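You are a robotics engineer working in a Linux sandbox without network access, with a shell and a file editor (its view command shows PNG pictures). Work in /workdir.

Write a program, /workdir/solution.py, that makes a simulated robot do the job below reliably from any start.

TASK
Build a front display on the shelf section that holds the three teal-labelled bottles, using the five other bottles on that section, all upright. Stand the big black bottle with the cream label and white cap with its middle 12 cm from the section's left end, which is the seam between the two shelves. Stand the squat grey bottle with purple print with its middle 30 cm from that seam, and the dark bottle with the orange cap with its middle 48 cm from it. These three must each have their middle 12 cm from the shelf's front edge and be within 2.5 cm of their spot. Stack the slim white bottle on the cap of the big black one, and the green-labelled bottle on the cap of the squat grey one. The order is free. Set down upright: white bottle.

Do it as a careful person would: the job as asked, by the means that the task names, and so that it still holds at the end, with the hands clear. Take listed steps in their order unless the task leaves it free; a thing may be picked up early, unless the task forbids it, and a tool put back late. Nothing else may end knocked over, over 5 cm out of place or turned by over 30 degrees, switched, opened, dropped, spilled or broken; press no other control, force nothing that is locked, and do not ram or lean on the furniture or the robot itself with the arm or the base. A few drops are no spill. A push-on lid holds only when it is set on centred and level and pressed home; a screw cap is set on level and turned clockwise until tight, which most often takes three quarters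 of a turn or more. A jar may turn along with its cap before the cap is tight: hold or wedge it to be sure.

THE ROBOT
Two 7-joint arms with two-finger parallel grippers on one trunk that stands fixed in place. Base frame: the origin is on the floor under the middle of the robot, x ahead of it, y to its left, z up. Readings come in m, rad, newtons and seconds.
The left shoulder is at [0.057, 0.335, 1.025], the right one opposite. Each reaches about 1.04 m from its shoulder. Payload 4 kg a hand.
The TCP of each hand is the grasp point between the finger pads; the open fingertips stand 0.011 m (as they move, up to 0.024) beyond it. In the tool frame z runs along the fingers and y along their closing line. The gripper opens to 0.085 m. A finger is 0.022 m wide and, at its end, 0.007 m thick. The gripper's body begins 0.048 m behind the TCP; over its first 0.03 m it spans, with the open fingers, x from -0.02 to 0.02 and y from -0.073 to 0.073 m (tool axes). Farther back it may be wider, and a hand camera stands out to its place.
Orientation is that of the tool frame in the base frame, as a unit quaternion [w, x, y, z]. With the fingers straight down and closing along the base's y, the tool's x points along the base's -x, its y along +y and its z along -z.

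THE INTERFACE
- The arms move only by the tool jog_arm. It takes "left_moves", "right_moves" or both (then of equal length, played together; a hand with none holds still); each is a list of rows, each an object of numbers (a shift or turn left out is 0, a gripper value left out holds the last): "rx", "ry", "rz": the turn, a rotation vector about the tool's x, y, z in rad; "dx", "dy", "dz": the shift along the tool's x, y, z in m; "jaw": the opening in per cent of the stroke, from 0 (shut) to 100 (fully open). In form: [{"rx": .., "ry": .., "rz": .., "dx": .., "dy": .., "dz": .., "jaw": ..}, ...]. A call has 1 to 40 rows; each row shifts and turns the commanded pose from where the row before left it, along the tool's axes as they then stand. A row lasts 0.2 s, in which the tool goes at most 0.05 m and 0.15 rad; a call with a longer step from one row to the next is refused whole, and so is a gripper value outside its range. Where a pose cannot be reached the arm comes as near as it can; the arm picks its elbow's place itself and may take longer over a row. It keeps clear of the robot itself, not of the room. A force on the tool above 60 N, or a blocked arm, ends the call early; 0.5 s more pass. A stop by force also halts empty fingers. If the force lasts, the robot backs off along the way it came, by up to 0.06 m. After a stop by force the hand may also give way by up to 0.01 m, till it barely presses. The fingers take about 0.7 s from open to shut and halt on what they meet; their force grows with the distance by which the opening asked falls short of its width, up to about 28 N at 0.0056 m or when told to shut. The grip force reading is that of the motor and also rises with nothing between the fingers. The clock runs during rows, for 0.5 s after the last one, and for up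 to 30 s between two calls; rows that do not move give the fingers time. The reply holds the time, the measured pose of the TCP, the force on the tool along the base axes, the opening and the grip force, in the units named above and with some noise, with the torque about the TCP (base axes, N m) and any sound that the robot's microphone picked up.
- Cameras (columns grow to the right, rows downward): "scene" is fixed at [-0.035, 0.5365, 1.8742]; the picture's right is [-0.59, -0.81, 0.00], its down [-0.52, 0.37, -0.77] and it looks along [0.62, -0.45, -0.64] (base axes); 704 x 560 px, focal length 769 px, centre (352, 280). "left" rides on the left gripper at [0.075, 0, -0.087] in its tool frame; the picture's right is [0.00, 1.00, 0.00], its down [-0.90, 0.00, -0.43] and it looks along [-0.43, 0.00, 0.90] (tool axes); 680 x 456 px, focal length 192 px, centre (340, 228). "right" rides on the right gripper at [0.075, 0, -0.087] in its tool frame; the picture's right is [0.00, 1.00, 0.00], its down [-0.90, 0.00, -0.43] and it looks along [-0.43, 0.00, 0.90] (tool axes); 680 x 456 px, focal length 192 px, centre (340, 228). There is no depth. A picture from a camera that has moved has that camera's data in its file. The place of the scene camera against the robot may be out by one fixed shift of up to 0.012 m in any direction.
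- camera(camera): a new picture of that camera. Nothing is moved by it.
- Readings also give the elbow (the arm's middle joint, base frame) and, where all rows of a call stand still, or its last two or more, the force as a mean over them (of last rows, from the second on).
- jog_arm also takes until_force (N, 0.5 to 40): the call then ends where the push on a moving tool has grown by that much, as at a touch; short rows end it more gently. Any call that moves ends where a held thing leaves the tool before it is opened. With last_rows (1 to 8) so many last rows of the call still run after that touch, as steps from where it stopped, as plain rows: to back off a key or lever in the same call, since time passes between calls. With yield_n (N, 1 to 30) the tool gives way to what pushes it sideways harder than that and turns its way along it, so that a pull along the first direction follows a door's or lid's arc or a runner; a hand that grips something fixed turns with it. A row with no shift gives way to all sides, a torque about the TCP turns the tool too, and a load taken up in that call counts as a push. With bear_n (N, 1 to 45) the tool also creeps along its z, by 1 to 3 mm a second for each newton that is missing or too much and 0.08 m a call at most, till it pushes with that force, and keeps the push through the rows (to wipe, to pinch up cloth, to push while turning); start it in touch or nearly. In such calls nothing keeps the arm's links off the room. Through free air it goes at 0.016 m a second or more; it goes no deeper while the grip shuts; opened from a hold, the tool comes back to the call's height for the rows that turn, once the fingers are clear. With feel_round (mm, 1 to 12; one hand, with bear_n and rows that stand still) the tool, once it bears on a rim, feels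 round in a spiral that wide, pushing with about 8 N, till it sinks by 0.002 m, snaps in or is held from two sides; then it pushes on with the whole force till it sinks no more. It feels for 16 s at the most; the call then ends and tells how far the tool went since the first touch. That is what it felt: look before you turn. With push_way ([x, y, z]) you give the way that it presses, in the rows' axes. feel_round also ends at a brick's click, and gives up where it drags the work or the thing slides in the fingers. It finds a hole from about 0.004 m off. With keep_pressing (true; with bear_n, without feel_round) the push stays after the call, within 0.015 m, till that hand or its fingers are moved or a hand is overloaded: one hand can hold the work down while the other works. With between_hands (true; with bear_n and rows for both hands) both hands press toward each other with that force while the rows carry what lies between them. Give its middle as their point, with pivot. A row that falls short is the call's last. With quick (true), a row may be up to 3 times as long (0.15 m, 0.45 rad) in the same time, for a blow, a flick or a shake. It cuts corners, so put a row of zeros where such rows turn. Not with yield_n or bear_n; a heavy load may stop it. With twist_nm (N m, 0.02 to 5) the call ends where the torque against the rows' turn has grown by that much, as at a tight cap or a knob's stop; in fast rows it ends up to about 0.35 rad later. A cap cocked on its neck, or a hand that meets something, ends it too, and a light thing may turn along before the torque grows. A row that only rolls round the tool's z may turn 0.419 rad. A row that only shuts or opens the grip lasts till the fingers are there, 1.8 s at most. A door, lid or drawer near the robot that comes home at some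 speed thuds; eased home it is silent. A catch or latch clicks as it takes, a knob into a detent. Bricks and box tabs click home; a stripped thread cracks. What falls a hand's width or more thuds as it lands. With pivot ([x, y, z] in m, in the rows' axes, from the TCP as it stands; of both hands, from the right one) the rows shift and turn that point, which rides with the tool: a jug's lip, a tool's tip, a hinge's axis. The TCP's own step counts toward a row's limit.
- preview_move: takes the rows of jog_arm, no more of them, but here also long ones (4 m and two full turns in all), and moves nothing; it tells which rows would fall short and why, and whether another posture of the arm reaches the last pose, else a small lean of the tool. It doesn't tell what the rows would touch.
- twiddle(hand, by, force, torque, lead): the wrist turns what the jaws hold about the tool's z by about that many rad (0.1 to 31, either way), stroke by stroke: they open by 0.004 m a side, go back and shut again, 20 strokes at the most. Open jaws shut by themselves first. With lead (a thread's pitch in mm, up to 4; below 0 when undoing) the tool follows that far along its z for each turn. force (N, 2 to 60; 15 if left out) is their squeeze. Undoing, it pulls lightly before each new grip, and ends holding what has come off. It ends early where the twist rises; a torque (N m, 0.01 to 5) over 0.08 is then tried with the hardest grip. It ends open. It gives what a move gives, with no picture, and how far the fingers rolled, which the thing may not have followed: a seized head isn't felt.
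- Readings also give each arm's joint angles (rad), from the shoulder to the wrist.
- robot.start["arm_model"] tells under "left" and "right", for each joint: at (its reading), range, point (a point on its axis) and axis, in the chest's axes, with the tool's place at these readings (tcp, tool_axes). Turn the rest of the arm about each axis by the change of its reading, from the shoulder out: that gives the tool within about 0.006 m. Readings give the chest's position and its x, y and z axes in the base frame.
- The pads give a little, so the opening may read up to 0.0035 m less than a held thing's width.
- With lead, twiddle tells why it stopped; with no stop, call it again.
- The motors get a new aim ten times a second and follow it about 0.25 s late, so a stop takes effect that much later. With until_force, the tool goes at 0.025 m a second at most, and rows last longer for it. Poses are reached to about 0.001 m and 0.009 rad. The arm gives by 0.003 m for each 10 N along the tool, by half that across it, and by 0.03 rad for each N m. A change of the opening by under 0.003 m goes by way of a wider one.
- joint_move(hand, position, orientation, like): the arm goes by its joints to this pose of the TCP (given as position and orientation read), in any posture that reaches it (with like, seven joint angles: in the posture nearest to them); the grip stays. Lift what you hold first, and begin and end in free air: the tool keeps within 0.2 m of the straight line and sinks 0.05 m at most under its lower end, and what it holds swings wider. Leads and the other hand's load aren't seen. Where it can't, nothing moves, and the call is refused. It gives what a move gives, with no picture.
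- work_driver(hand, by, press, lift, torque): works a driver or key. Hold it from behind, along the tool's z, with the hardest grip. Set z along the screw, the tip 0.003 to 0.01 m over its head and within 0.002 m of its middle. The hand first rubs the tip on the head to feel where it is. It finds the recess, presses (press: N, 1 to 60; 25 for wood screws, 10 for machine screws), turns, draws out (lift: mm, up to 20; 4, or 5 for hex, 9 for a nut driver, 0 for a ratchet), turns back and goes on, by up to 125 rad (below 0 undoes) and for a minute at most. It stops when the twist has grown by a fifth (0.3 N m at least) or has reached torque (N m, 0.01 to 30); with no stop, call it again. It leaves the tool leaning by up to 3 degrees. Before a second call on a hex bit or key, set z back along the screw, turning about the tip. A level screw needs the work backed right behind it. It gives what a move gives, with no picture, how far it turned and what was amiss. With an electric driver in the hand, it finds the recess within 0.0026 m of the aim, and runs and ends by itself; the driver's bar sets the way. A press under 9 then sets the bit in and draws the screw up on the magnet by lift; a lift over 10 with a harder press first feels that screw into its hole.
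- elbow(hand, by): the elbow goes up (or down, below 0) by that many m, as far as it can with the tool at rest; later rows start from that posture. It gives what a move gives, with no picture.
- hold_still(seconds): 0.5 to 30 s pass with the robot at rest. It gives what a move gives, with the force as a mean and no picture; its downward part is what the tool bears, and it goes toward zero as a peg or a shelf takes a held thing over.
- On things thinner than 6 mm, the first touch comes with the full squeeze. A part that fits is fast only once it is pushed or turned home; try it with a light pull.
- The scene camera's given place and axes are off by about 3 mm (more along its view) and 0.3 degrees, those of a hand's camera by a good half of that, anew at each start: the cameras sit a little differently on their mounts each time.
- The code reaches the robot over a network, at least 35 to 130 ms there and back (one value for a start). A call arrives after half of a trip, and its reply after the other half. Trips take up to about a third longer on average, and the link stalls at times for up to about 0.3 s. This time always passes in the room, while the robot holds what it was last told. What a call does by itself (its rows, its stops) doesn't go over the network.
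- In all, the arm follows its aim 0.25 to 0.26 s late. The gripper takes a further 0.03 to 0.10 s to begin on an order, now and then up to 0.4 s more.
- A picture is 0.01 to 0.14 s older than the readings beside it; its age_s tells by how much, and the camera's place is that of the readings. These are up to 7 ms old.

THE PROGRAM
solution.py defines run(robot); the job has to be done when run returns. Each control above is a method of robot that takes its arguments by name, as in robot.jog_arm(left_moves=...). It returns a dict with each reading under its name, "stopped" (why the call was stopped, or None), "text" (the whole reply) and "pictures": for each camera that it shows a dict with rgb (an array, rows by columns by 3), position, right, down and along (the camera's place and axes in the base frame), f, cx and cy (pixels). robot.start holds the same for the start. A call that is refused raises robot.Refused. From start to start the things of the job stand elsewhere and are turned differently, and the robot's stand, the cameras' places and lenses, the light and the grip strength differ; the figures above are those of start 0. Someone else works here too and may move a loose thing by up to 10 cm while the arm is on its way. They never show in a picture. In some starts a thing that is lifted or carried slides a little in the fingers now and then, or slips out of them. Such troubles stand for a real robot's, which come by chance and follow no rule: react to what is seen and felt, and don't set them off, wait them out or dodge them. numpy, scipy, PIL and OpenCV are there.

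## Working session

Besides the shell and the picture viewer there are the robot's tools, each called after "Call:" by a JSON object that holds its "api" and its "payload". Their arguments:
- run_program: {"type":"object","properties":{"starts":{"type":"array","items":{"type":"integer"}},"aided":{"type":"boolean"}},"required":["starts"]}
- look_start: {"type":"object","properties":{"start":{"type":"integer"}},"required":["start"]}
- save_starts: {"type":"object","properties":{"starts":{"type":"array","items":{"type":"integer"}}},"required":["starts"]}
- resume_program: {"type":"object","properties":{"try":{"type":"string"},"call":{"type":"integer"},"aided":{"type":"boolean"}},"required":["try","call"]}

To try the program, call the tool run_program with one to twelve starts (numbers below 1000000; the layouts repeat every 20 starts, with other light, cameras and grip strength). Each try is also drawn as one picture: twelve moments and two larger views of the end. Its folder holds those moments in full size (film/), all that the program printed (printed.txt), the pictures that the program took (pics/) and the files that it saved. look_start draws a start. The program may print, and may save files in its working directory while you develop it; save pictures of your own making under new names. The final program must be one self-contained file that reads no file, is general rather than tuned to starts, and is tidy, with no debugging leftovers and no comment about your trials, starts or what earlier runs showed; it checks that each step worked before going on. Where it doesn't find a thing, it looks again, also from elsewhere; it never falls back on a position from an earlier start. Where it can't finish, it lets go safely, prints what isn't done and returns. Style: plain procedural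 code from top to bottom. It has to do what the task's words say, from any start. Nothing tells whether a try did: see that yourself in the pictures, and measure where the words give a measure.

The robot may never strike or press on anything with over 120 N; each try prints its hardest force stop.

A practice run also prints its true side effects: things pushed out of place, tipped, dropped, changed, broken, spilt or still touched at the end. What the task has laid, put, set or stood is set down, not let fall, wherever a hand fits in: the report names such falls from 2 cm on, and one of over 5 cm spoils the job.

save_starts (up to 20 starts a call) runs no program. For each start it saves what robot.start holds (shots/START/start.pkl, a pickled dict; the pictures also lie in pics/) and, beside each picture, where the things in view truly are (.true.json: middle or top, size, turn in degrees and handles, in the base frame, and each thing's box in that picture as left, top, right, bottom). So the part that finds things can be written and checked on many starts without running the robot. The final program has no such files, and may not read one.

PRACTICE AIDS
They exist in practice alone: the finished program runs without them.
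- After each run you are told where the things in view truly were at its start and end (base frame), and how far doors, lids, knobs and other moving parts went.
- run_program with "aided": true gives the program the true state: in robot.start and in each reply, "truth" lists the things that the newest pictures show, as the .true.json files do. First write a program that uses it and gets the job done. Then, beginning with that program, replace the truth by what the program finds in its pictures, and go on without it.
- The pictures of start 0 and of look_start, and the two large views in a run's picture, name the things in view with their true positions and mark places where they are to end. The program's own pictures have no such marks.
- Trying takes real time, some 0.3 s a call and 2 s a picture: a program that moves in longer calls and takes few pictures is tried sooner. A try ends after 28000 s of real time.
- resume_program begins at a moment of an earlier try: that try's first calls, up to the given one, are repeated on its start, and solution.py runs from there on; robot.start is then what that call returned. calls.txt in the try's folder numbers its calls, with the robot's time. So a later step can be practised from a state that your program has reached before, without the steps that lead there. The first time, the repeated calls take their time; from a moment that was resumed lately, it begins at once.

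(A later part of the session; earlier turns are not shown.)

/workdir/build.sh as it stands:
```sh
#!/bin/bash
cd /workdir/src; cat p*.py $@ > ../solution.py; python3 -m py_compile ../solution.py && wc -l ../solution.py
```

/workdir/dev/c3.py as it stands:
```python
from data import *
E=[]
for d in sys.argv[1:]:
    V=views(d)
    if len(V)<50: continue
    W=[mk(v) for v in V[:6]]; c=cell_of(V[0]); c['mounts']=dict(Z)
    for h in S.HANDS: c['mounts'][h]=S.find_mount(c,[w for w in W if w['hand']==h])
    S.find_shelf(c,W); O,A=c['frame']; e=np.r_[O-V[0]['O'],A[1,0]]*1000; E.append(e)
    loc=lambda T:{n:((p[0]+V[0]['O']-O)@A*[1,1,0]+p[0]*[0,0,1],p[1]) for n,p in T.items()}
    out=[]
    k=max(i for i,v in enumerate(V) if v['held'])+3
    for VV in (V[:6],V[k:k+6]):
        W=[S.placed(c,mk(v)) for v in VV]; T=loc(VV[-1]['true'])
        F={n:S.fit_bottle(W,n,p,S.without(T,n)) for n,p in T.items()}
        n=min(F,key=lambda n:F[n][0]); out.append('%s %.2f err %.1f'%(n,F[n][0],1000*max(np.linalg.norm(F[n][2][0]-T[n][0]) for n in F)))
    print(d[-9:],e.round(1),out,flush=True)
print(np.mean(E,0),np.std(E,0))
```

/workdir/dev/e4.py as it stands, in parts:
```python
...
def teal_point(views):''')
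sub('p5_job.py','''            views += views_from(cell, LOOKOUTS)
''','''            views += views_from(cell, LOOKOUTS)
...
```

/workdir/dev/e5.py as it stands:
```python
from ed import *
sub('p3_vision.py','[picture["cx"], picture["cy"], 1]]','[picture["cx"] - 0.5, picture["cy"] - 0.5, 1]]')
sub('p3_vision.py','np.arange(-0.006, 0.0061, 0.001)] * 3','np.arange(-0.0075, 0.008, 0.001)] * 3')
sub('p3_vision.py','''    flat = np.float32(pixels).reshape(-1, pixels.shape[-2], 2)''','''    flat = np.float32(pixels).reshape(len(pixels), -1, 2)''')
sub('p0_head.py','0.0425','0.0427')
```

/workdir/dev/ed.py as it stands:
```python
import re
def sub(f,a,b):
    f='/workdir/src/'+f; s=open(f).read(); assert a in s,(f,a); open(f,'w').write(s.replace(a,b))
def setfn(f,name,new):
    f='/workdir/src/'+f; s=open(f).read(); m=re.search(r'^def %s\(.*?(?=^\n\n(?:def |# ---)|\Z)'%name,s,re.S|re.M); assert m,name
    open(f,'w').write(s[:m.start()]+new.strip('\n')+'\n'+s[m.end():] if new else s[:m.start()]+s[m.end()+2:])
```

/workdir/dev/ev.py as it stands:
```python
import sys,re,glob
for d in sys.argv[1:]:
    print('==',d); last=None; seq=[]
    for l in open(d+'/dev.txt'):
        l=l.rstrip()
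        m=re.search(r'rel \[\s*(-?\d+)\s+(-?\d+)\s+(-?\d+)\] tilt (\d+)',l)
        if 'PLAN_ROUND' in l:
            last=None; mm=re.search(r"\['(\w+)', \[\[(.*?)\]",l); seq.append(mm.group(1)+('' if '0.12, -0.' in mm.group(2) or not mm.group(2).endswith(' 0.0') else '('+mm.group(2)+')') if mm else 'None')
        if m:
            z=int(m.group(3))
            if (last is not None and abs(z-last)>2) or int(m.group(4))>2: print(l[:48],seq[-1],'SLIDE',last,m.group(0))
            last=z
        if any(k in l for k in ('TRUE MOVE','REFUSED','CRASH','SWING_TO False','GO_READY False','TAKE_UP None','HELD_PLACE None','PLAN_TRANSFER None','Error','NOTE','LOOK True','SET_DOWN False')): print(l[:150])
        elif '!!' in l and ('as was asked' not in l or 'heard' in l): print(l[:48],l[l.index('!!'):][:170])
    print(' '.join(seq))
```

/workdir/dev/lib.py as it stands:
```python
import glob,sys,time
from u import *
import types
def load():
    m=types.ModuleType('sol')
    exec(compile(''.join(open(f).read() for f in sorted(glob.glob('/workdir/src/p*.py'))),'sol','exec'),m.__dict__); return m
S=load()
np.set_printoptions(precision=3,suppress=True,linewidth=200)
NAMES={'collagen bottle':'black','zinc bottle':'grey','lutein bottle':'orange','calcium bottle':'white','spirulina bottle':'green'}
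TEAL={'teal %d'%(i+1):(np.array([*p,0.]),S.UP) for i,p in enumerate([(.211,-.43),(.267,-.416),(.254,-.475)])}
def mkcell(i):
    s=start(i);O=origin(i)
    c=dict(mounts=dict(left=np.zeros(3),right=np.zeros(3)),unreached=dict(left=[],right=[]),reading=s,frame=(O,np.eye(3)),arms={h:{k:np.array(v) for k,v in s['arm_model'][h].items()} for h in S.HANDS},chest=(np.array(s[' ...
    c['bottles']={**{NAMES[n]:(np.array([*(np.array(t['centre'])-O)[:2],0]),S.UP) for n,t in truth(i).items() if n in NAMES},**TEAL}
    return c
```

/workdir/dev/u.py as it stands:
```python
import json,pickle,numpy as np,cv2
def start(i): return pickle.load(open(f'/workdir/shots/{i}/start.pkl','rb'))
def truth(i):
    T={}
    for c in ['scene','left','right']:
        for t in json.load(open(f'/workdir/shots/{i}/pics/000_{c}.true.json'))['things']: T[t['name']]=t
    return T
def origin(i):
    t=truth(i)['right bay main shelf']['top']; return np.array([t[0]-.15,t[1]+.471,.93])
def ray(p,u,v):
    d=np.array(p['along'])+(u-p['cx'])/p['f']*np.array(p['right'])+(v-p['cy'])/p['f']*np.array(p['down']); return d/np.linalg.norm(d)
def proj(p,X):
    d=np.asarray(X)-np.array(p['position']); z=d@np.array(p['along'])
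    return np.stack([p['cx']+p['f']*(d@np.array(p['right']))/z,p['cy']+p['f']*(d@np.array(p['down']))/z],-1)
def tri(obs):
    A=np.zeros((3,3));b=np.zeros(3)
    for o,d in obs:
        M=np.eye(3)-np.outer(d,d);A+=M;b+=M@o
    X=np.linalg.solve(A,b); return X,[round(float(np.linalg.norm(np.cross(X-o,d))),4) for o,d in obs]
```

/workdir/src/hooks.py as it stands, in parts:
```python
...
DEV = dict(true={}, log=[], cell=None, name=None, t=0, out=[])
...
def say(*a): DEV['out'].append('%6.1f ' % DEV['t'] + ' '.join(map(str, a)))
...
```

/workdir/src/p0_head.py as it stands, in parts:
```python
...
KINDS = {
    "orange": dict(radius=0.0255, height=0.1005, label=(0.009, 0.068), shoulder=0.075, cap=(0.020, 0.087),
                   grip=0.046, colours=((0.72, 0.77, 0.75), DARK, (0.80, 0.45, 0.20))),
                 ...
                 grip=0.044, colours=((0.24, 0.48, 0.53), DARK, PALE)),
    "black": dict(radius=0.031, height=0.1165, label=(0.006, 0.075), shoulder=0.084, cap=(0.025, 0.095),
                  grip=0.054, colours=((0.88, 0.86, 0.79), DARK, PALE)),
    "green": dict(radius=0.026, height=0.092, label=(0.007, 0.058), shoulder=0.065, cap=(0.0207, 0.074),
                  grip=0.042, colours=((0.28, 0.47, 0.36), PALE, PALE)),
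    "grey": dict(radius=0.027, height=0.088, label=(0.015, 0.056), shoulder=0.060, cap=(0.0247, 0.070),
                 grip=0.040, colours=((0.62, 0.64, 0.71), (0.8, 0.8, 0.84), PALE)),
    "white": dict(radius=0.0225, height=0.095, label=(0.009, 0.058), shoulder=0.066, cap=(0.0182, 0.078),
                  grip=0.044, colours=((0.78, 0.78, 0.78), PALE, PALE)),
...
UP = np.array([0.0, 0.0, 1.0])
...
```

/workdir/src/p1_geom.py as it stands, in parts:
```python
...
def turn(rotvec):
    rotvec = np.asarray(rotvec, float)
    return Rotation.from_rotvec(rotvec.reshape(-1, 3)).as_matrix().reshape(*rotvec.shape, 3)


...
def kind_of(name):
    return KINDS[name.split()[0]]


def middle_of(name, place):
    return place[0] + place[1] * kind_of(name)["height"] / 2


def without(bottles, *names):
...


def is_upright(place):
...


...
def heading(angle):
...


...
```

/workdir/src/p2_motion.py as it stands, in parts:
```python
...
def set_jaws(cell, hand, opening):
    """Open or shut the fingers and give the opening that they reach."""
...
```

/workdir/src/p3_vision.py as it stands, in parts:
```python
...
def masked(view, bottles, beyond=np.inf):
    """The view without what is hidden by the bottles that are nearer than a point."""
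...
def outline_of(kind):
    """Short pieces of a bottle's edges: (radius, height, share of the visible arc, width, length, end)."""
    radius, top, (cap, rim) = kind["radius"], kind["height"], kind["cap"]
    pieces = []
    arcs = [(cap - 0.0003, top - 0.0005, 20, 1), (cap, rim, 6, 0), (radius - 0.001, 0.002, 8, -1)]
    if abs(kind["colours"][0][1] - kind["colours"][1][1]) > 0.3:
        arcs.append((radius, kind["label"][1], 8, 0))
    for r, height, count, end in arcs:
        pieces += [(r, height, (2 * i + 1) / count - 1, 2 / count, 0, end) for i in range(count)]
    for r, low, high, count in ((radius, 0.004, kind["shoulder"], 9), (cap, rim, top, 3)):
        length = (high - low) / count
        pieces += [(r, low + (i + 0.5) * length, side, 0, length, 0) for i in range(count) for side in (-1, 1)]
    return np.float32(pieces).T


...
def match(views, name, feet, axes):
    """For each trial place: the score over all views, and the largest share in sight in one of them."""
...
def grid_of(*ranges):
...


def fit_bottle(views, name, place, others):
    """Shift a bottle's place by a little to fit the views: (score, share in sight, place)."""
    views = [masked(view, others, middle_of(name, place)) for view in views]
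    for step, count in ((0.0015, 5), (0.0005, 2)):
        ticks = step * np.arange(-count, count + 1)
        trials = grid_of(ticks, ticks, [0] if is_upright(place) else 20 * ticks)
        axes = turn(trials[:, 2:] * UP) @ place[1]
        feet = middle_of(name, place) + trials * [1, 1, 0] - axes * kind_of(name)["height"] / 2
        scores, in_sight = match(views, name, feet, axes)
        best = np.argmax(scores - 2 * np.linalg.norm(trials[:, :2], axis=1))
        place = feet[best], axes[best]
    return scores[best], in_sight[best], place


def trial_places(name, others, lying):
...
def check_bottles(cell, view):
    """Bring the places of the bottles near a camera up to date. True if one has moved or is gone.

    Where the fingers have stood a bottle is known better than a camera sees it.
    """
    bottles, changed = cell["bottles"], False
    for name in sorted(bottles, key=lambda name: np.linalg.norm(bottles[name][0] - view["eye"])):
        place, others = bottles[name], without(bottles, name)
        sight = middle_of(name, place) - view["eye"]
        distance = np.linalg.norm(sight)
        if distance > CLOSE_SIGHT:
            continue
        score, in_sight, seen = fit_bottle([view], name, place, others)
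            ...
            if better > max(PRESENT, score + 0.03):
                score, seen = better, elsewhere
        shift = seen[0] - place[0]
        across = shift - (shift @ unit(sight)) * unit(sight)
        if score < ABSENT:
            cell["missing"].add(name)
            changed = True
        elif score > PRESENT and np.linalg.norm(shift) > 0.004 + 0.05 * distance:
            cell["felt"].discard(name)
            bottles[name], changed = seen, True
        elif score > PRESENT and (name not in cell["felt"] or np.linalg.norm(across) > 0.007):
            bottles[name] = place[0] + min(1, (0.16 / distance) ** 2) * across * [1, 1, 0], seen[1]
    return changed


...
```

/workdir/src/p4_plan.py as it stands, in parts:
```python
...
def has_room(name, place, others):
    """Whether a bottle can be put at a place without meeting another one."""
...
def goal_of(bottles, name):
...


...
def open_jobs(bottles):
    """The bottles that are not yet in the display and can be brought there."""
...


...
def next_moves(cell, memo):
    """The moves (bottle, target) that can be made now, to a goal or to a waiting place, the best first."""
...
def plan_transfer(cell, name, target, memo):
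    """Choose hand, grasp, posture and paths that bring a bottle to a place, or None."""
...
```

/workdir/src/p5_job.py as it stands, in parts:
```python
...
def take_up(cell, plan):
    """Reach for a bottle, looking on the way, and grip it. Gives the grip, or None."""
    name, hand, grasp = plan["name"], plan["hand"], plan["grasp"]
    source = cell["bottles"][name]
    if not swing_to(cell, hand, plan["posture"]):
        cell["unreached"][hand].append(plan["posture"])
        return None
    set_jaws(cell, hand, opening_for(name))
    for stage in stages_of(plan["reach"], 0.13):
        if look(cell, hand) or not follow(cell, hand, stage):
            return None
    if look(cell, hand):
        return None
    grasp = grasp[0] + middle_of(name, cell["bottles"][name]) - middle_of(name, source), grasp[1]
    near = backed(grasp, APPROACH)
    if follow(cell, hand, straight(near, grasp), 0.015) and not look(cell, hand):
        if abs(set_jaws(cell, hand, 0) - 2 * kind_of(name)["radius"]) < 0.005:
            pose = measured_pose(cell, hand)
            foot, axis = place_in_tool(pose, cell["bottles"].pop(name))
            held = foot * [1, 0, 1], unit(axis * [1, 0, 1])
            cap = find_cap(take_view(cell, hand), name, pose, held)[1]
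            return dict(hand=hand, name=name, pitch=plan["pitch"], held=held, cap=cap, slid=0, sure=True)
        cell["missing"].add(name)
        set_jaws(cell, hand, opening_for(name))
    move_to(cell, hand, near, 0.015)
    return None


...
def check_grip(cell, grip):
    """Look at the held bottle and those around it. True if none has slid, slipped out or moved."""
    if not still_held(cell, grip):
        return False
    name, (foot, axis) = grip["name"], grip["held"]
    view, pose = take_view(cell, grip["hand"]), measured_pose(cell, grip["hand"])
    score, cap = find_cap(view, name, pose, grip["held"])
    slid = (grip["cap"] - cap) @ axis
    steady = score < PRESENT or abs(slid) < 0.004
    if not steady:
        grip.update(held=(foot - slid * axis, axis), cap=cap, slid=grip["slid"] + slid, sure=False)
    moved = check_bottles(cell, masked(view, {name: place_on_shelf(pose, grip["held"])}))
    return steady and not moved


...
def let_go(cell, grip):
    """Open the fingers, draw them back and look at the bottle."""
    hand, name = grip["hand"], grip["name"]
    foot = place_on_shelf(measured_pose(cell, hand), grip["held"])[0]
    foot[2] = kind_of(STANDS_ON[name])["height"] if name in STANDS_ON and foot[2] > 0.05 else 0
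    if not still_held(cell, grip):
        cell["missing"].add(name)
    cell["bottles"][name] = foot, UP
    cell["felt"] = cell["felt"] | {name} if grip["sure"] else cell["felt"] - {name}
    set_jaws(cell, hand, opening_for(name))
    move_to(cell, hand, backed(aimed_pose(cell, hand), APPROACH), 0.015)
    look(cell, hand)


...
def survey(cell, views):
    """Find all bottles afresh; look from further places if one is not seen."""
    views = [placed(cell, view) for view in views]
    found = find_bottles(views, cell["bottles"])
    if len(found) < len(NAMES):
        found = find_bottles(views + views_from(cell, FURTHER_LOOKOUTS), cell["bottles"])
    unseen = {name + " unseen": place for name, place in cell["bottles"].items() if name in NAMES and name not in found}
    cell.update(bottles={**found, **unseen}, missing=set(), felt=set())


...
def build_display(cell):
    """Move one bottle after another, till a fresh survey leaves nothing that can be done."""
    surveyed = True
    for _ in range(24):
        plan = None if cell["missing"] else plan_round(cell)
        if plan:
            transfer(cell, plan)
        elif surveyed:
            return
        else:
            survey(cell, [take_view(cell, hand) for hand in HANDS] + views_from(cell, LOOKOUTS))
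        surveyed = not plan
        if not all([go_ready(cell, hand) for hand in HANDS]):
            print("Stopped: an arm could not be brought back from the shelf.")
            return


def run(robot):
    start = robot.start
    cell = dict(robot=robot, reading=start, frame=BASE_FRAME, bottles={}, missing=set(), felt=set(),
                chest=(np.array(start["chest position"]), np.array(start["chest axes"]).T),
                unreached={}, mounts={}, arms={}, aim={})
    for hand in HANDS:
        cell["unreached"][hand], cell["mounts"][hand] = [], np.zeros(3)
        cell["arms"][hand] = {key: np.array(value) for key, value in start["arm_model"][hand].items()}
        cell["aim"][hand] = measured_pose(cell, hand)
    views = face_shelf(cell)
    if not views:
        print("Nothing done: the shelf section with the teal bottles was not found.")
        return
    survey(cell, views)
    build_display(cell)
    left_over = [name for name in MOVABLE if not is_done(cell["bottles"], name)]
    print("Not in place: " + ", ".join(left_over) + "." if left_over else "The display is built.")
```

```bash
cd /workdir/dev && cat > e6.py <<'EOF'
from ed import *
sub('p0_head.py','height=0.1005, label=(0.009, 0.068), shoulder=0.075, cap=(0.020, 0.087)','height=0.101, label=(0.009, 0.069), shoulder=0.075, cap=(0.020, 0.086)')
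sub('p0_head.py','height=0.1165, label=(0.006, 0.075), shoulder=0.084, cap=(0.025, 0.095)','height=0.117, label=(0.006, 0.076), shoulder=0.084, cap=(0.0243, 0.096)')
sub('p0_head.py','radius=0.026, height=0.092, label=(0.007, 0.058), shoulder=0.065, cap=(0.0207, 0.074)','radius=0.025, height=0.092, label=(0.007, 0.059), shoulder=0.065, cap=(0.0207, 0.076)')
sub('p0_head.py','radius=0.027, height=0.088, label=(0.015, 0.056), shoulder=0.060, cap=(0.0247, 0.070)','radius=0.0273, height=0.088, label=(0.015, 0.056), shoulder=0.060, cap=(0.0255, 0.070)')
sub('p0_head.py','cap=(0.0182, 0.078)','cap=(0.018, 0.079)')
sub('p3_vision.py','top - 0.0005, 20, 1)','top + 0.0003, 20, 1)')
setfn('p3_vision.py','fit_bottle','''def fit_bottle(views, name, place, others):
    """Shift a bottle's place by a little to fit the views: (score, share in sight, place)."""
    views = [masked(view, others, middle_of(name, place)) for view in views]
    rises = (0, -0.0015, 0.0015) if len(views) > 1 else (0,)
    for step, count in ((0.0015, 5), (0.0005, 2)):
        ticks = step * np.arange(-count, count + 1)
        trials = grid_of(ticks, ticks, rises, [0] if is_upright(place) else 20 * ticks)
        axes = turn(trials[:, 3:] * UP) @ place[1]
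        feet = middle_of(name, place) + trials[:, :3] - axes * kind_of(name)["height"] / 2
        scores, in_sight = match(views, name, feet, axes)
        best = np.argmax(scores - 2 * np.linalg.norm(trials[:, :3], axis=1))
        place = feet[best] - trials[best, 2] * UP, axes[best]
    return scores[best], in_sight[best], place
''')
EOF
python3 e6.py; python3 c3.py ../runs/00[78]* > /tmp/a.txt & python3 c3.py ../runs/009*; wait; cat /tmp/a.txt; cat v5.py
```

```text
start1020 [-2.4 -1.6  0.7  1.3] ['orange 0.50 err 2.9', 'white 0.49 err 2.1']
start1121 [-1.8 -0.8  0.5  4.1] ['white 0.44 err 1.5', 'grey 0.43 err 1.6']
start1223 [-0.6 -0.4  0.2  0.1] ['orange 0.55 err 2.0', 'grey 0.48 err 0.7']
start1324 [-0.3  0.9 -1.5  1.7] ['orange 0.51 err 1.1', 'grey 0.47 err 1.1']
start1425 [-2.9 -0.7  1.8  1.2] ['orange 0.51 err 2.2', 'grey 0.48 err 1.6']
start1526 [ 0.2 -0.7 -0.2  0.3] ['orange 0.52 err 1.1', 'grey 0.46 err 1.4']
start1627 [-1.3 -1.   0.7  3.6] ['orange 0.52 err 1.6', 'grey 0.48 err 1.5']
start1728 [-1.  -0.3  1.1  0.8] ['orange 0.53 err 0.7', 'white 0.45 err 1.0']
start1832 [ 0.1 -2.   1.7 -1.4] ['orange 0.51 err 2.1', 'green 0.47 err 2.1']
_start316 [-2.3  0.6 -0.8  2.8] ['white 0.52 err 2.1', 'grey 0.46 err 1.1']
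[-1.233 -0.606  0.41   1.452] [1.048 0.831 0.996 1.595]
7_start10 [ 0.3  0.7  1.6 -1.5] ['orange 0.54 err 1.1', 'green 0.49 err 1.1']
7_start11 [-0.8  0.4  1.6 -2.2] ['orange 0.55 err 1.6', 'white 0.44 err 1.0']
7_start12 [-1.2 -0.6 -1.9  2.4] ['green 0.52 err 1.8', 'green 0.50 err 1.8']
7_start13 [ 0.5  0.2  0.5 -1.1] ['orange 0.48 err 2.1', 'grey 0.48 err 2.1']
_start114 [-0.8 -0.4  1.1  0.2] ['orange 0.54 err 1.4', 'grey 0.49 err 1.6']
_start215 [-1.   0.5  1.  -0.6] ['white 0.48 err 1.1', 'grey 0.46 err 1.1']
_start417 [-0.2 -0.1 -0.3 -2.6] ['white 0.55 err 2.2', 'grey 0.45 err 2.2']
_start518 [ 0.1  0.7  0.2 -1.9] ['orange 0.52 err 1.6', 'grey 0.45 err 1.8']
_start619 [-1.1  0.3  2.1 -0.6] ['orange 0.52 err 0.7', 'grey 0.49 err 1.1']
_start722 [-2.6 -1.3  0.9  1.8] ['orange 0.52 err 2.0', 'white 0.40 err 2.2']
_start829 [-0.3  0.8 -1.7  3.5] ['orange 0.49 err 2.0', 'grey 0.48 err 1.1']
[-0.643  0.108  0.46  -0.233] [0.822 0.618 1.245 1.901]
from data import *
for d in sys.argv[1:]:
    R=[];ref=None;t0=time.time()
    for v in views(d):
        if not v['held']: ref=None; continue
        n=v['held'];pose=S.measured_pose(cell_of(v),v['hand']); tr=S.place_in_tool(pose,v['true'][n]); w=mk(v)
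        if ref is None: h0=tr; ref=S.find_cap(w,n,pose,h0)[1]
        s,top=S.find_cap(w,n,pose,h0); t=(h0[0]-tr[0])@h0[1]; sl=(ref-top)@h0[1]
        R.append((s,1000*(sl-t),1000*(top-ref)@np.cross([0,1,0],h0[1]),1000*((ref-h0[0])@h0[1]-S.kind_of(n)['height'])))
        if abs(sl-t)>.002 or s<.25: print('   ',v['k'],n,np.round(R[-1],2),'true %.0f'%(1000*t))
    R=np.array(R);print(d[-7:],len(R),R.min(0).round(2),np.median(R,0).round(2),R.max(0).round(2),'%.2f'%((time.time()-t0)/len(R)))
```

```bash
cd /workdir/dev && cat > e7.py <<'EOF'
from ed import *
sub('p3_vision.py','''True if one has moved or is gone.

    Where the fingers have stood a bottle is known better than a camera sees it.
    """''','''True if one has moved or is gone."""''')
sub('p3_vision.py','''            cell["felt"].discard(name)
''','')
sub('p3_vision.py',''' and (name not in cell["felt"] or np.linalg.norm(across) > 0.007):''',':')
sub('p5_job.py',''', felt=set())''',')')
sub('p5_job.py',''' felt=set(),''','')
sub('p5_job.py','''    cell["felt"] = cell["felt"] | {name} if grip["sure"] else cell["felt"] - {name}
''','')
sub('p5_job.py',', sure=True)',')')
sub('p5_job.py',', sure=False)',')')
sub('p5_job.py','range(24)','range(40)')
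EOF
python3 e7.py; grep -n felt ../src/p*.py; python3 v5.py ../runs/009_start1020 ../runs/009_start1526 ../runs/007_start13 ../runs/008_start722; cat > l1.py <<'EOF'
from lib import *
def lying(n,x,y,a):
    ax=S.heading(np.radians(a)); k=S.kind_of(n); return np.array([x,y,k['radius']])-ax*k['height']/2,ax
if __name__=='__main__':
  for st in map(int,sys.argv[1:]):
    for x,y in ((.12,-.22),(.22,-.2)):
        print(st,x,y,end=': ')
        for a in range(0,360,30):
            c=mkcell(st);B=c['bottles']
            B['black']=S.goal_of(B,'black');B['orange']=np.array([.17,-.51,0]),S.UP;B['green']=np.array([.23,-.81,0]),S.UP
            B['white']=lying('white',x,y,a); memo={}
            mv=[m for m in S.next_moves(c,memo) if m[0]=='white'][:3]; p=None
            for m in mv:
                p=p or S.plan_transfer(c,*m,memo)
            print(a,len(mv),p and p['hand'][0]+str(p['pitch']),end=' | ',flush=True)
        print()
EOF
python3 l1.py 0 > /tmp/a.txt & python3 l1.py 6; wait; cat /tmp/a.txt
```

```text
../src/p5_job.py:121:    """Carry a bottle to a place and lower it till it is felt to stand. True if it does so at the right height."""
    51 white [ 0.58  2.67 -1.99  1.11] true 1
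    52 white [ 0.53  2.7  -2.07  1.11] true 1
    53 white [ 0.57  2.5  -2.18  1.11] true 2
    54 white [ 0.47  2.77 -1.87  1.11] true 1
art1020 62 [ 0.47 -1.59 -3.31 -1.88] [ 0.76  0.   -0.01 -0.79] [0.83 2.77 1.52 1.56] 0.13
art1526 51 [ 0.49 -1.02 -1.26 -1.46] [ 0.75  0.    0.   -0.35] [0.81 1.21 2.15 0.55] 0.14
    49 white [ 0.57 -2.13  7.34 -0.41] true 16
start13 59 [ 0.46 -2.13 -3.6  -2.15] [ 0.76  0.    0.   -1.08] [ 0.84  1.35  7.46 -0.35] 0.14
    12 grey [ 0.53  4.21 -9.55  0.03] true 16
    13 grey [ 0.52  3.37 -9.58  0.03] true 17
    14 grey [ 0.52  3.78 -9.65  0.03] true 17
tart722 36 [ 0.5  -0.95 -9.65 -0.07] [ 0.71  0.   -0.02  1.62] [0.85 4.21 0.65 2.46] 0.15
6 0.12 -0.22: 0 0 None | 30 0 None | 60 0 None | 90 0 None | 120 0 None | 150 3 l1 | 180 3 l2 | 210 3 l2 | 240 3 r2 | 270 3 r2 | 300 0 None | 330 0 None | 
6 0.22 -0.2: 0 0 None | 30 0 None | 60 0 None | 90 0 None | 120 0 None | 150 0 None | 180 3 l2 | 210 3 l3 | 240 3 r3 | 270 0 None | 300 0 None | 330 0 None | 
0 0.12 -0.22: 0 0 None | 30 0 None | 60 0 None | 90 0 None | 120 0 None | 150 3 l1 | 180 3 l2 | 210 3 l2 | 240 3 r2 | 270 3 r2 | 300 0 None | 330 0 None | 
0 0.22 -0.2: 0 0 None | 30 0 None | 60 0 None | 90 0 None | 120 0 None | 150 0 None | 180 3 l2 | 210 3 r3 | 240 3 r2 | 270 0 None | 300 0 None | 330 0 None | 
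```

```bash
cd /workdir && cat > src/stress.py <<'EOF'


# ======== development stress hooks ========
_ST = dict(rng=None, rounds=0, blind=0)
MODES = ('move', 'drop')
_run2, _plan2, _follow2, _check2 = run, plan_round, follow, check_bottles
def run(robot):
    rng = _ST['rng'] = np.random.default_rng(int(abs(sum(robot.start['left_position']) + sum(robot.start['right_wrist_force'])) * 1e4))
    _ST['move_at'] = set(rng.choice(7, 3, replace=False).tolist()) if 'move' in MODES else set()
    _ST['drop'] = {n: rng.uniform(.25, .8) for n in ('white', 'green')} if 'drop' in MODES else {}
    _run2(robot)
def plan_round(cell):
    rng, B = _ST['rng'], cell['bottles']
    plan = _plan2(cell)
    if _ST['rounds'] in _ST['move_at'] and plan:
        n = plan['name'] if rng.random() < .7 else rng.choice([k for k in open_jobs(B)])
        for _ in range(200):
            p = B[n][0] + rng.uniform(.02, .1) * heading(rng.uniform(0, 6.28)), B[n][1]
            if .08 < p[0][0] < .265 and is_upright(p) and has_room(n, p, without(B, n)):
                say('NOTE fake move', n, B[n][0], p[0]); B[n] = p; _ST['blind'] = rng.integers(0, 3); say('NOTE blind', _ST['blind'])
                plan = _plan2(cell); break
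    _ST['rounds'] += 1
    return plan
def check_bottles(cell, view):
    if _ST['blind'] > 0:
        _ST['blind'] -= 1; return False
    return _check2(cell, view)
def follow(cell, hand, path, step=0.035, **kw):
    n = DEV['name']
    if n in _ST['drop'] and cell['reading'][hand + '_grasp_force'] > 5 and path[0][-1][2] - path[0][0][2] > .08:
        k = int(_ST['drop'].pop(n) * len(path[0]))
        _follow2(cell, hand, (path[0][:k], path[1][:k]), step)
        say('NOTE fake drop', n, path[0][k])
        set_jaws(cell, hand, cell['reading'][hand + '_gripper_width'] + .005); set_jaws(cell, hand, 0)
        path = path[0][k:], path[1][k:]
    return _follow2(cell, hand, path, step, **kw)
EOF
./build.sh hooks.py stress.py
```

```text
1524 ../solution.py
```

Call:
{"api": "run_program", "payload": {"starts": [0,1,3,6,7,10], "aided": true}}

```text
start 0: the program ran to its end; ended at 521 s after 280 calls; force stops 0; side effects: none; picture: runs/010_start0/film.png
truly, at the start (base frame, m): collagen bottle middle [0.823, 0.307, 0.987], turned -98.0 degrees; right bay main shelf top [0.71, -0.121, 0.93], turned -90.0 degrees; zinc bottle middle [0.82, -0.29, 0.972], turned -100.0 degrees; lutein bottle middle [0.77, 0.21, 0.979], turned -90.0 degrees; calcium bottle middle [0.815, 0.138, 0.976], turned 49.0 degrees; spirulina bottle middle [0.79, 0.02, 0.974], turned -90.0 degrees; price card middle [0.602, -0.105, 0.93], turned -92.0 degrees; price card middle [0.593, 0.08, 0.93], turned -89.0 degrees; price card middle [0.597, 0.542, 0.93], turned -92.0 degrees; price card middle [0.595, -0.31, 0.93], turned -88.0 degrees
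truly, at the end (base frame, m): collagen bottle middle [0.681, 0.229, 0.987], turned -98.0 degrees; right bay main shelf top [0.71, -0.121, 0.93], turned -90.0 degrees; zinc bottle middle [0.68, 0.048, 0.972], turned -100.0 degrees; lutein bottle middle [0.68, -0.131, 0.979], turned -90.0 degrees; calcium bottle middle [0.681, 0.227, 1.093], turned 43.0 degrees; spirulina bottle middle [0.68, 0.046, 1.062], turned -53.0 degrees; price card middle [0.585, 0.288, 0.93], turned -82.0 degrees; bottle cap middle [0.681, 0.227, 1.133], turned 43.0 degrees; price card middle [0.595, -0.31, 0.93], turned -88.0 degrees; price card middle [0.597, 0.542, 0.93], turned -92.0 degrees; bottle cap middle [0.681, 0.229, 1.036], turned -98.0 degrees
The display is built.

start 1: the program ran to its end; ended at 624 s after 325 calls; force stops 0; side effects: calcium shelf tipped; calcium shelf was dropped, not set down; picture: runs/010_start1/film.png
truly, at the start (base frame, m): collagen bottle middle [0.761, 0.37, 0.987], turned 169.0 degrees; right bay main shelf top [0.66, -0.071, 0.93], turned -90.0 degrees; zinc bottle middle [0.77, -0.24, 0.972], turned -100.0 degrees; lutein bottle middle [0.706, 0.184, 0.979], turned -22.0 degrees; calcium bottle middle [0.782, 0.164, 0.976], turned -68.0 degrees; spirulina bottle middle [0.74, 0.07, 0.974], turned -90.0 degrees; price card middle [0.552, -0.055, 0.93], turned -92.0 degrees; price card middle [0.545, -0.26, 0.93], turned -88.0 degrees; price card middle [0.547, 0.592, 0.93], turned -92.0 degrees; bottle cap middle [0.721, -0.03, 1.017], turned -115.0 degrees; price card middle [0.543, 0.13, 0.93], turned -89.0 degrees; bottle cap middle [0.673, 0.628, 1.032], turned -95.0 degrees
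truly, at the end (base frame, m): collagen bottle middle [0.629, 0.28, 0.987], turned 169.0 degrees; right bay main shelf top [0.66, -0.071, 0.93], turned -90.0 degrees; zinc bottle middle [0.629, 0.1, 0.972], turned -98.0 degrees; lutein bottle middle [0.63, -0.08, 0.979], turned -34.0 degrees; calcium bottle middle [0.736, 0.225, 0.953], turned -72.0 degrees; spirulina bottle middle [0.626, 0.099, 1.062], turned -92.0 degrees; price card middle [0.535, 0.338, 0.93], turned -82.0 degrees; bottle cap middle [0.629, 0.28, 1.036], turned 169.0 degrees; price card middle [0.545, -0.26, 0.93], turned -88.0 degrees; price card middle [0.547, 0.592, 0.93], turned -92.0 degrees; bottle cap middle [0.626, 0.099, 1.101], turned -92.0 degrees; price card middle [0.543, 0.13, 0.93], turned -89.0 degrees
Not in place: white.

start 3: the program ran to its end; ended at 562 s after 296 calls; force stops 0; side effects: none; picture: runs/010_start3/film.png
truly, at the start (base frame, m): collagen bottle middle [0.723, 0.407, 0.987], turned -98.0 degrees; right bay main shelf top [0.61, -0.021, 0.93], turned -90.0 degrees; zinc bottle middle [0.72, -0.19, 0.972], turned -100.0 degrees; lutein bottle middle [0.67, 0.31, 0.979], turned -90.0 degrees; calcium bottle middle [0.718, 0.201, 0.976], turned 142.0 degrees; spirulina bottle middle [0.69, 0.12, 0.974], turned -90.0 degrees; price card middle [0.502, -0.005, 0.93], turned -92.0 degrees; bottle cap middle [0.671, 0.02, 1.017], turned -115.0 degrees; price card middle [0.495, -0.21, 0.93], turned -88.0 degrees; price card middle [0.497, 0.642, 0.93], turned -92.0 degrees; price card middle [0.493, 0.18, 0.93], turned -89.0 degrees; bottle cap middle [0.714, -0.025, 1.017], turned -90.0 degrees; fish oil bottle middle [0.671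, 0.02, 0.975], turned -115.0 degrees; bottle cap middle [0.623, 0.678, 1.032], turned -95.0 degrees; bottle cap middle [0.69, 0.12, 1.013], turned -90.0 degrees; bottle cap middle [0.727, 0.034, 1.017], turned -95.0 degrees
truly, at the end (base frame, m): collagen bottle middle [0.579, 0.331, 0.987], turned -74.0 degrees; right bay main shelf top [0.61, -0.021, 0.93], turned -90.0 degrees; zinc bottle middle [0.579, 0.151, 0.972], turned -92.0 degrees; lutein bottle middle [0.58, -0.029, 0.979], turned -105.0 degrees; calcium bottle middle [0.578, 0.331, 1.093], turned 154.0 degrees; spirulina bottle middle [0.587, 0.153, 1.062], turned -85.0 degrees; bottle cap middle [0.578, 0.331, 1.133], turned 154.0 degrees; bottle cap middle [0.579, 0.331, 1.036], turned -74.0 degrees; price card middle [0.485, 0.388, 0.93], turned -82.0 degrees; bottle cap middle [0.587, 0.153, 1.101], turned -85.0 degrees; price card middle [0.495, -0.21, 0.93], turned -88.0 degrees; price card middle [0.493, 0.18, 0.93], turned -89.0 degrees; bottle cap middle [0.579, 0.151, 1.009], turned -92.0 degrees; price card middle [0.497, 0.642, 0.93], turned -92.0 degrees
The display is built.

start 6: the program ran to its end; ended at 498 s after 273 calls; force stops 0; side effects: none; picture: runs/010_start6/film.png
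truly, at the start (base frame, m): collagen bottle middle [0.873, 0.257, 0.987], turned -98.0 degrees; right bay main shelf top [0.76, -0.171, 0.93], turned -90.0 degrees; zinc bottle middle [0.87, -0.34, 0.972], turned -100.0 degrees; lutein bottle middle [0.812, 0.172, 0.979], turned -178.0 degrees; calcium bottle middle [0.871, 0.05, 0.976], turned -115.0 degrees; spirulina bottle middle [0.84, -0.03, 0.974], turned -90.0 degrees; price card middle [0.652, -0.155, 0.93], turned -92.0 degrees; price card middle [0.635, 0.238, 0.93], turned -82.0 degrees; price card middle [0.643, 0.03, 0.93], turned -89.0 degrees
truly, at the end (base frame, m): collagen bottle middle [0.729, 0.181, 0.987], turned -98.0 degrees; right bay main shelf top [0.76, -0.171, 0.93], turned -90.0 degrees; zinc bottle middle [0.73, 0.001, 0.972], turned -100.0 degrees; lutein bottle middle [0.731, -0.18, 0.979], turned -176.0 degrees; calcium bottle middle [0.728, 0.183, 1.093], turned -114.0 degrees; spirulina bottle middle [0.73, 0.0, 1.062], turned -69.0 degrees; price card middle [0.645, -0.36, 0.93], turned -88.0 degrees; price card middle [0.647, 0.492, 0.93], turned -92.0 degrees; price card middle [0.635, 0.238, 0.93], turned -82.0 degrees
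The display is built.

start 7: the program ran to its end; ended at 622 s after 312 calls; force stops 0; side effects: none; picture: runs/010_start7/film.png
truly, at the start (base frame, m): collagen bottle middle [0.873, 0.257, 0.987], turned -98.0 degrees; right bay main shelf top [0.76, -0.171, 0.93], turned -90.0 degrees; zinc bottle middle [0.87, -0.34, 0.972], turned -100.0 degrees; lutein bottle middle [0.822, 0.135, 0.979], turned -143.0 degrees; calcium bottle middle [0.867, 0.049, 0.976], turned -176.0 degrees; spirulina bottle middle [0.84, -0.03, 0.974], turned -90.0 degrees; price card middle [0.652, -0.155, 0.93], turned -92.0 degrees; price card middle [0.643, 0.03, 0.93], turned -89.0 degrees
truly, at the end (base frame, m): collagen bottle middle [0.729, 0.18, 0.987], turned -98.0 degrees; right bay main shelf top [0.76, -0.171, 0.93], turned -90.0 degrees; zinc bottle middle [0.728, 0.0, 0.972], turned -100.0 degrees; lutein bottle middle [0.728, -0.181, 0.979], turned -143.0 degrees; calcium bottle middle [0.731, 0.181, 1.093], turned -154.0 degrees; spirulina bottle middle [0.727, 0.0, 1.062], turned -87.0 degrees; price card middle [0.645, -0.36, 0.93], turned -88.0 degrees; price card middle [0.647, 0.492, 0.93], turned -92.0 degrees; price card middle [0.635, 0.238, 0.93], turned -82.0 degrees
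The display is built.

start 10: the program ran to its end; ended at 512 s after 268 calls; force stops 0; side effects: none; picture: runs/010_start10/film.png
truly, at the start (base frame, m): collagen bottle middle [0.873, 0.257, 0.987], turned -98.0 degrees; right bay main shelf top [0.76, -0.171, 0.93], turned -90.0 degrees; zinc bottle middle [0.87, -0.34, 0.972], turned -100.0 degrees; lutein bottle middle [0.812, 0.164, 0.979], turned -128.0 degrees; calcium bottle middle [0.866, 0.079, 0.976], turned -90.0 degrees; spirulina bottle middle [0.84, -0.03, 0.974], turned -90.0 degrees; price card middle [0.652, -0.155, 0.93], turned -92.0 degrees; price card middle [0.635, 0.238, 0.93], turned -82.0 degrees; price card middle [0.643, 0.03, 0.93], turned -89.0 degrees
truly, at the end (base frame, m): collagen bottle middle [0.73, 0.181, 0.987], turned -98.0 degrees; right bay main shelf top [0.76, -0.171, 0.93], turned -90.0 degrees; zinc bottle middle [0.731, 0.0, 0.972], turned -100.0 degrees; lutein bottle middle [0.729, -0.179, 0.979], turned -134.0 degrees; calcium bottle middle [0.733, 0.18, 1.093], turned -86.0 degrees; spirulina bottle middle [0.721, 0.001, 1.062], turned -52.0 degrees; price card middle [0.645, -0.36, 0.93], turned -88.0 degrees; price card middle [0.647, 0.492, 0.93], turned -92.0 degrees; price card middle [0.635, 0.238, 0.93], turned -82.0 degrees
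The display is built.
```

```bash
cd /workdir; python3 dev/ev.py runs/010* | cut -c1-150 | grep -v "TAKE_UP None\|SET_DOWN False\|slid 0.000"; grep "SEEN white" runs/010_start1/dev.txt
```

```text
== runs/010_start0
  46.6 NOTE fake move orange [ 0.21 -0.14  0.  ] [ 0.23  -0.161  0.   ]
  46.6 NOTE blind 1
  75.9 LOOK True cpu 0.2
 196.9 REFUSED joint_move it found no way there; nothing moved right [-0.44 -0.84 -0.16  2.15  0.79  0.07 -0.24]
 201.8 NOTE fake move black [ 0.263 -0.044  0.   ] [0.256 0.045 0.   ]
 201.8 NOTE blind 0
 213.2 LOOK True cpu 0.2
 255.2 NOTE fake move white [ 0.254 -0.21   0.   ] [ 0.212 -0.227  0.   ]
 255.2 NOTE blind 1
 276.1 LOOK True cpu 0.3
 320.9 NOTE fake drop white [ 0.138 -0.222  0.067]
 322.1 TRUE MOVE white [ 0.142 -0.222  0.02 ] -> [ 0.141 -0.223  0.   ] [0. 0. 1.] 0
 323.8    jog_a l [ 0.137 -0.224  0.069] w 44.9  white SLIDE -49 rel [  4   1 -69] tilt 0
 327.1 NOTE slid 0.020
 430.1 NOTE fake drop green [ 0.116 -0.399  0.062]
 431.3 TRUE MOVE green [ 0.121 -0.397  0.018] -> [ 0.12  -0.397 -0.   ] [0. 0. 1.] 0
 432.5    jog_a r [ 0.115 -0.399  0.063] w 51.3  green SLIDE -46 rel [  5   2 -63] tilt 0
 436.2 NOTE slid 0.018
orange(0.17, -0.51, 0.0) orange(0.17, -0.51, 0.0) orange(0.17, -0.51, 0.0) green(0.23, -0.81, 0.0) black black black white white white grey green oran
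== runs/010_start1
 103.5 NOTE fake move orange [ 0.17 -0.51  0.  ] [ 0.177 -0.583  0.   ]
 103.5 NOTE blind 1
 129.3 LOOK True cpu 0.3
 140.8 NOTE fake move green [ 0.23 -0.33  0.  ] [ 0.198 -0.293  0.   ]
 140.8 NOTE blind 1
 159.7 LOOK True cpu 0.3
 166.3 REFUSED joint_move it found no way there; nothing moved right [ 0.22 -0.8  -0.24  2.1  -0.34  0.02  0.5 ]
 172.2 NOTE fake move green [ 0.231 -0.33   0.   ] [ 0.251 -0.301  0.   ]
 172.2 NOTE blind 0
 188.3 LOOK True cpu 0.3
 235.2    jog_a r [ 0.098 -0.5    0.062] w 51.0  green(0.23, -0.81, 0.0) SLIDE -44 rel [  3  -1 -49] tilt 1
 235.2 NOTE slid 0.005
 337.4 NOTE fake drop white [ 0.127 -0.201  0.128]
 338.9 TRUE MOVE white [ 0.13  -0.199  0.071] -> [ 0.183 -0.186  0.024] [ 0.955  0.294 -0.024] 90
 340.3    jog_a l [ 0.126 -0.2    0.119] w 0.1 q white SLIDE -48 rel [ 57  11 -96] tilt 90
 343.1    jog_a l [ 0.116 -0.119  0.211] w 0.1 q white SLIDE -96 rel [  67  -70 -188] tilt 90
 347.3 LOOK True cpu 0.2
 347.3 NOTE missing {'white'}
 349.7 NOTE missing {'white'}
 353.9 TRUE MOVE white [ 0.183 -0.189  0.023] -> [ 0.226 -0.175 -0.023] [0. 0. 1.] 90
 363.0 TRUE MOVE white [ 0.226 -0.175 -0.023] -> [ 0.183 -0.189  0.023] [0.949 0.316 0.   ] 90
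 371.6 TRUE MOVE white [ 0.183 -0.189  0.023] -> [ 0.226 -0.175 -0.023] [0. 0. 1.] 90
 424.2    jog_a r [ 0.095 -0.51   0.06 ] w 53.2  grey SLIDE -43 rel [  5  -2 -47] tilt 1
 424.2 NOTE slid 0.004
 428.1    jog_a r [ 0.12  -0.407  0.064] w 53.2  grey SLIDE -47 rel [  5  -1 -50] tilt 0
 431.0 TRUE MOVE white [ 0.226 -0.175 -0.023] -> [ 0.183 -0.189  0.023] [0.949 0.316 0.   ] 90
 438.3 TRUE MOVE white [ 0.183 -0.189  0.023] -> [ 0.226 -0.175 -0.023] [0. 0. 1.] 90
 473.9    jog_a r [ 0.188 -0.701  0.063] w 51.8  green SLIDE -45 rel [  8   1 -63] tilt 1
 473.9 NOTE slid 0.018
 525.1 NOTE fake drop green [ 0.112 -0.392  0.062]
 526.3 TRUE MOVE green [ 0.117 -0.391  0.019] -> [ 0.114 -0.393 -0.   ] [0. 0. 1.] 0
 527.6    jog_a r [ 0.113 -0.393  0.064] w 51.2  green SLIDE -44 rel [  1   1 -64] tilt 0
 531.2 NOTE slid 0.020
 596.8 TRUE MOVE white [ 0.226 -0.175 -0.023] -> [ 0.183 -0.189  0.023] [0.949 0.316 0.   ] 90
 605.4 TRUE MOVE white [ 0.183 -0.189  0.023] -> [ 0.226 -0.175 -0.023] [0. 0. 1.] 90
orange(0.17, -0.51, 0.0) green(0.23, -0.81, 0.0) green(0.23, -0.81, 0.0) green(0.23, -0.81, 0.0) green(0.23, -0.81, 0.0) green(0.23, -0.81, 0.0) green
== runs/010_start10
  47.9 NOTE fake move white [ 0.256 -0.221  0.   ] [ 0.2   -0.211  0.   ]
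  47.9 NOTE blind 2
  74.5 LOOK True cpu 0.2
  85.6 NOTE fake move orange [ 0.202 -0.136 -0.   ] [ 0.248 -0.11  -0.   ]
  85.6 NOTE blind 1
  99.6 LOOK True cpu 0.3
 158.8 NOTE fake move green [ 0.23  -0.331  0.   ] [ 0.262 -0.311  0.   ]
 158.8 NOTE blind 0
 173.3 LOOK True cpu 0.3
 309.2 NOTE fake drop white [ 0.136 -0.211  0.068]
 310.4 TRUE MOVE white [ 0.14  -0.208  0.021] -> [ 0.141 -0.207  0.   ] [0. 0. 1.] 0
 311.7    jog_a l [ 0.135 -0.21   0.069] w 44.4  white SLIDE -47 rel [  7   3 -68] tilt 0
 315.1 NOTE slid 0.021
 419.7 NOTE fake drop green [ 0.124 -0.393  0.063]
 421.2 TRUE MOVE green [ 0.13  -0.39   0.018] -> [ 0.118 -0.389 -0.   ] [0. 0. 1.] 0
 423.1    jog_a r [ 0.124 -0.391  0.065] w 51.0  green SLIDE -47 rel [ -5  -1 -65] tilt 0
 426.6 NOTE slid 0.017
orange(0.17, -0.51, 0.0) orange(0.17, -0.51, 0.0) orange(0.17, -0.51, 0.0) green(0.11, -0.39, 0.0) orange(0.17, -0.51, 0.0) green(0.11, -0.75, 0.0) gr
== runs/010_start3
 108.4 NOTE fake move green [ 0.23  -0.331  0.   ] [ 0.146 -0.285  0.   ]
 108.4 NOTE blind 2
 129.3 LOOK True cpu 0.3
 139.4 NOTE fake move green [ 0.233 -0.332  0.   ] [ 0.199 -0.345  0.   ]
 139.4 NOTE blind 1
 162.5 LOOK True cpu 0.3
 172.8 NOTE fake move green [ 0.233 -0.332  0.   ] [ 0.178 -0.345  0.   ]
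 172.8 NOTE blind 2
 194.2 LOOK True cpu 0.3
 290.3    jog_a l [ 0.186 -0.082  0.075] w 61.8  black SLIDE -57 rel [  4   0 -60] tilt 0
 343.0 NOTE fake drop white [ 0.131 -0.216  0.083]
 344.2 TRUE MOVE white [ 0.136 -0.214  0.031] -> [ 0.135 -0.214  0.   ] [0. 0. 1.] 0
 345.9    jog_a l [ 0.131 -0.217  0.079] w 44.5  white SLIDE -47 rel [  4   3 -78] tilt 0
 349.1 NOTE slid 0.032
 401.7    jog_a r [ 0.12  -0.408  0.061] w 53.4  grey SLIDE -43 rel [  4   2 -47] tilt 1
 404.9 NOTE slid 0.004
 462.3 NOTE fake drop green [ 0.122 -0.397  0.063]
 463.5 TRUE MOVE green [ 0.127 -0.394  0.02 ] -> [ 0.133 -0.393 -0.   ] [0. 0. 1.] 0
 464.9    jog_a r [ 0.123 -0.396  0.064] w 51.6  green SLIDE -44 rel [ 10   5 -64] tilt 0
 468.1 NOTE slid 0.021
 472.9    jog_a r [ 0.116 -0.3    0.199] w 51.6  green SLIDE -66 rel [ 16   2 -68] tilt 5
 477.5    jog_a r [ 0.116 -0.3    0.158] w 51.6  green SLIDE -68 rel [ 16   4 -68] tilt 5
 479.1 TRUE MOVE green [ 0.131 -0.296  0.09 ] -> [ 0.127 -0.297  0.088] [0. 0. 1.] 0
orange(0.17, -0.51, 0.0) green(0.23, -0.81, 0.0) green(0.23, -0.81, 0.0) green(0.23, -0.81, 0.0) green(0.23, -0.81, 0.0) green(0.23, -0.81, 0.0) green
== runs/010_start6
 100.5 NOTE fake move black [ 0.264 -0.043  0.   ] [ 0.231 -0.016  0.   ]
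 100.5 NOTE blind 1
 118.9 LOOK True cpu 0.3
 151.3    jog_a r [ 0.199 -0.129  0.066] w 50.3  orange(0.11, -0.75, 0.0) SLIDE -47 rel [  3   0 -54] tilt 1
 151.3 NOTE slid 0.006
 166.6    jog_a r [ 0.108 -0.75   0.07 ] w 50.3  orange(0.11, -0.75, 0.0) SLIDE -53 rel [  3   0 -57] tilt 0
 182.7 NOTE fake move black [ 0.264 -0.043  0.   ] [ 0.204 -0.031  0.   ]
 182.7 NOTE blind 2
 198.2 LOOK True cpu 0.3
 231.0    jog_a l [ 0.117 -0.119  0.061] w 61.2  black SLIDE -55 rel [  2   0 -61] tilt 0
 231.0 NOTE slid 0.006
 241.3 NOTE fake move orange [ 0.11 -0.75  0.  ] [ 0.125 -0.709  0.   ]
 241.3 NOTE blind 0
 276.5 NOTE fake drop white [ 0.123 -0.205  0.066]
 277.6 TRUE MOVE white [ 0.128 -0.204  0.02 ] -> [ 0.128 -0.204  0.   ] [0. 0. 1.] 0
 279.3    jog_a l [ 0.125 -0.205  0.066] w 44.1  white SLIDE -45 rel [  3   1 -65] tilt 0
 282.6 NOTE slid 0.020
 312.1 LOOK True cpu 0.3
 369.7 NOTE other posture [ 0.08 -0.72 -0.39  2.04 -0.28 -0.07  0.54]
 405.0 NOTE fake drop green [ 0.113 -0.39   0.062]
 406.3 TRUE MOVE green [ 0.118 -0.386  0.018] -> [ 0.116 -0.387 -0.   ] [0. 0. 1.] 0
 408.0    jog_a r [ 0.114 -0.388  0.062] w 51.0  green SLIDE -44 rel [  3   1 -62] tilt 0
 411.3 NOTE slid 0.018
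green(0.17, -0.51, 0.0) orange(0.11, -0.75, 0.0) orange(0.11, -0.75, 0.0) orange(0.11, -0.75, 0.0) black black black white white grey grey green orang
== runs/010_start7
 225.1    jog_a l [ 0.169 -0.225  0.065] w 44.3  white SLIDE -46 rel [  4   1 -49] tilt 0
 231.5 NOTE fake drop white [ 0.119 -0.208  0.065]
 232.9 TRUE MOVE white [ 0.121 -0.206  0.016] -> [ 0.127 -0.203  0.   ] [0. 0. 1.] 0
 234.6    jog_a l [ 0.118 -0.208  0.066] w 44.9  white SLIDE -49 rel [  9   5 -65] tilt 0
 238.4    jog_a l [ 0.115 -0.119  0.21 ] w 44.9  white SLIDE -65 rel [  3  -2 -65] tilt 3
 238.4 NOTE slid 0.022
 261.6 NOTE fake move grey [ 0.262 -0.639  0.   ] [ 0.24  -0.612  0.   ]
 261.6 NOTE blind 0
 272.1 LOOK True cpu 0.2
 276.6 NOTE fake move grey [ 0.262 -0.64   0.   ] [ 0.221 -0.685  0.   ]
 276.6 NOTE blind 2
 296.4 LOOK True cpu 0.3
 306.7 NOTE fake move grey [ 0.262 -0.64   0.   ] [ 0.205 -0.602  0.   ]
 306.7 NOTE blind 0
 318.6 LOOK True cpu 0.2
 401.1 NOTE fake drop green [ 0.128 -0.381  0.105]
 402.3 TRUE MOVE green [ 0.13  -0.381  0.055] -> [ 0.099 -0.35   0.026] [-0.943 -0.331  0.   ] 90
 403.8    jog_a r [ 0.126 -0.382  0.099] w 0.0 q green SLIDE -44 rel [-38  64 -73] tilt 90
 403.8 TRUE MOVE green [ 0.099 -0.35   0.026] -> [ 0.088 -0.318  0.026] [-0.943 -0.331  0.   ] 90
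 406.6    jog_a r [ 0.113 -0.3    0.179] w 0.0 q green SLIDE -73 rel [ -26  -19 -153] tilt 90
 410.8 LOOK True cpu 0.3
 410.8 NOTE missing {'green'}
 413.2 NOTE missing {'green'}
 420.1 TRUE MOVE green [ 0.088 -0.318  0.026] -> [ 0.046 -0.333 -0.018] [0. 0. 1.] 90
 423.9 TRUE MOVE green [ 0.046 -0.333 -0.018] -> [ 0.088 -0.318  0.026] [-0.943 -0.331  0.   ] 90
 432.8 TRUE MOVE green [ 0.088 -0.318  0.026] -> [ 0.046 -0.333 -0.018] [0. 0. 1.] 90
 436.1 TRUE MOVE green [ 0.046 -0.333 -0.018] -> [ 0.088 -0.318  0.026] [-0.943 -0.331  0.   ] 90
 447.1 TRUE MOVE green [ 0.088 -0.318  0.026] -> [ 0.046 -0.333 -0.018] [0. 0. 1.] 90
 466.1 TRUE MOVE green [ 0.046 -0.333 -0.018] -> [ 0.088 -0.318  0.026] [-0.943 -0.331  0.   ] 90
 478.3 LOOK True cpu 0.4
 500.5 TRUE MOVE green [ 0.088 -0.318  0.026] -> [ 0.046 -0.333 -0.018] [0. 0. 1.] 90
 506.1 TRUE MOVE green [ 0.046 -0.333 -0.018] -> [ 0.088 -0.318  0.026] [-0.943 -0.331  0.   ] 90
 519.9    jog_a r [ 0.047 -0.333  0.03 ] w 51.6  green SLIDE None rel [41 13 -4] tilt 90
 522.2    jog_a r [ 0.047 -0.333  0.047] w 51.6  green SLIDE -4 rel [41 14 -4] tilt 90
 531.0    jog_a r [ 0.125 -0.391  0.083] w 51.6  green SLIDE -4 rel [  6  21 -37] tilt 33
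 535.4    jog_a r [ 0.114 -0.301  0.178] w 51.6  green SLIDE -37 rel [  4   0 -43] tilt 0
green(0.17, -0.51, 0.0) orange(0.11, -0.75, 0.0) black white grey grey grey grey grey grey grey green green green orange None None
  47.5    SEEN white [[0.272, -0.237, 0.0], [0.0, 0.0, 1.0]]
 347.3    SEEN white [[0.024, -0.527, 0.0], [0.0, 0.0, 1.0]]
 390.3    SEEN white [[0.183, -0.19, 0.022], [0.949, 0.315, 0.0]]
```

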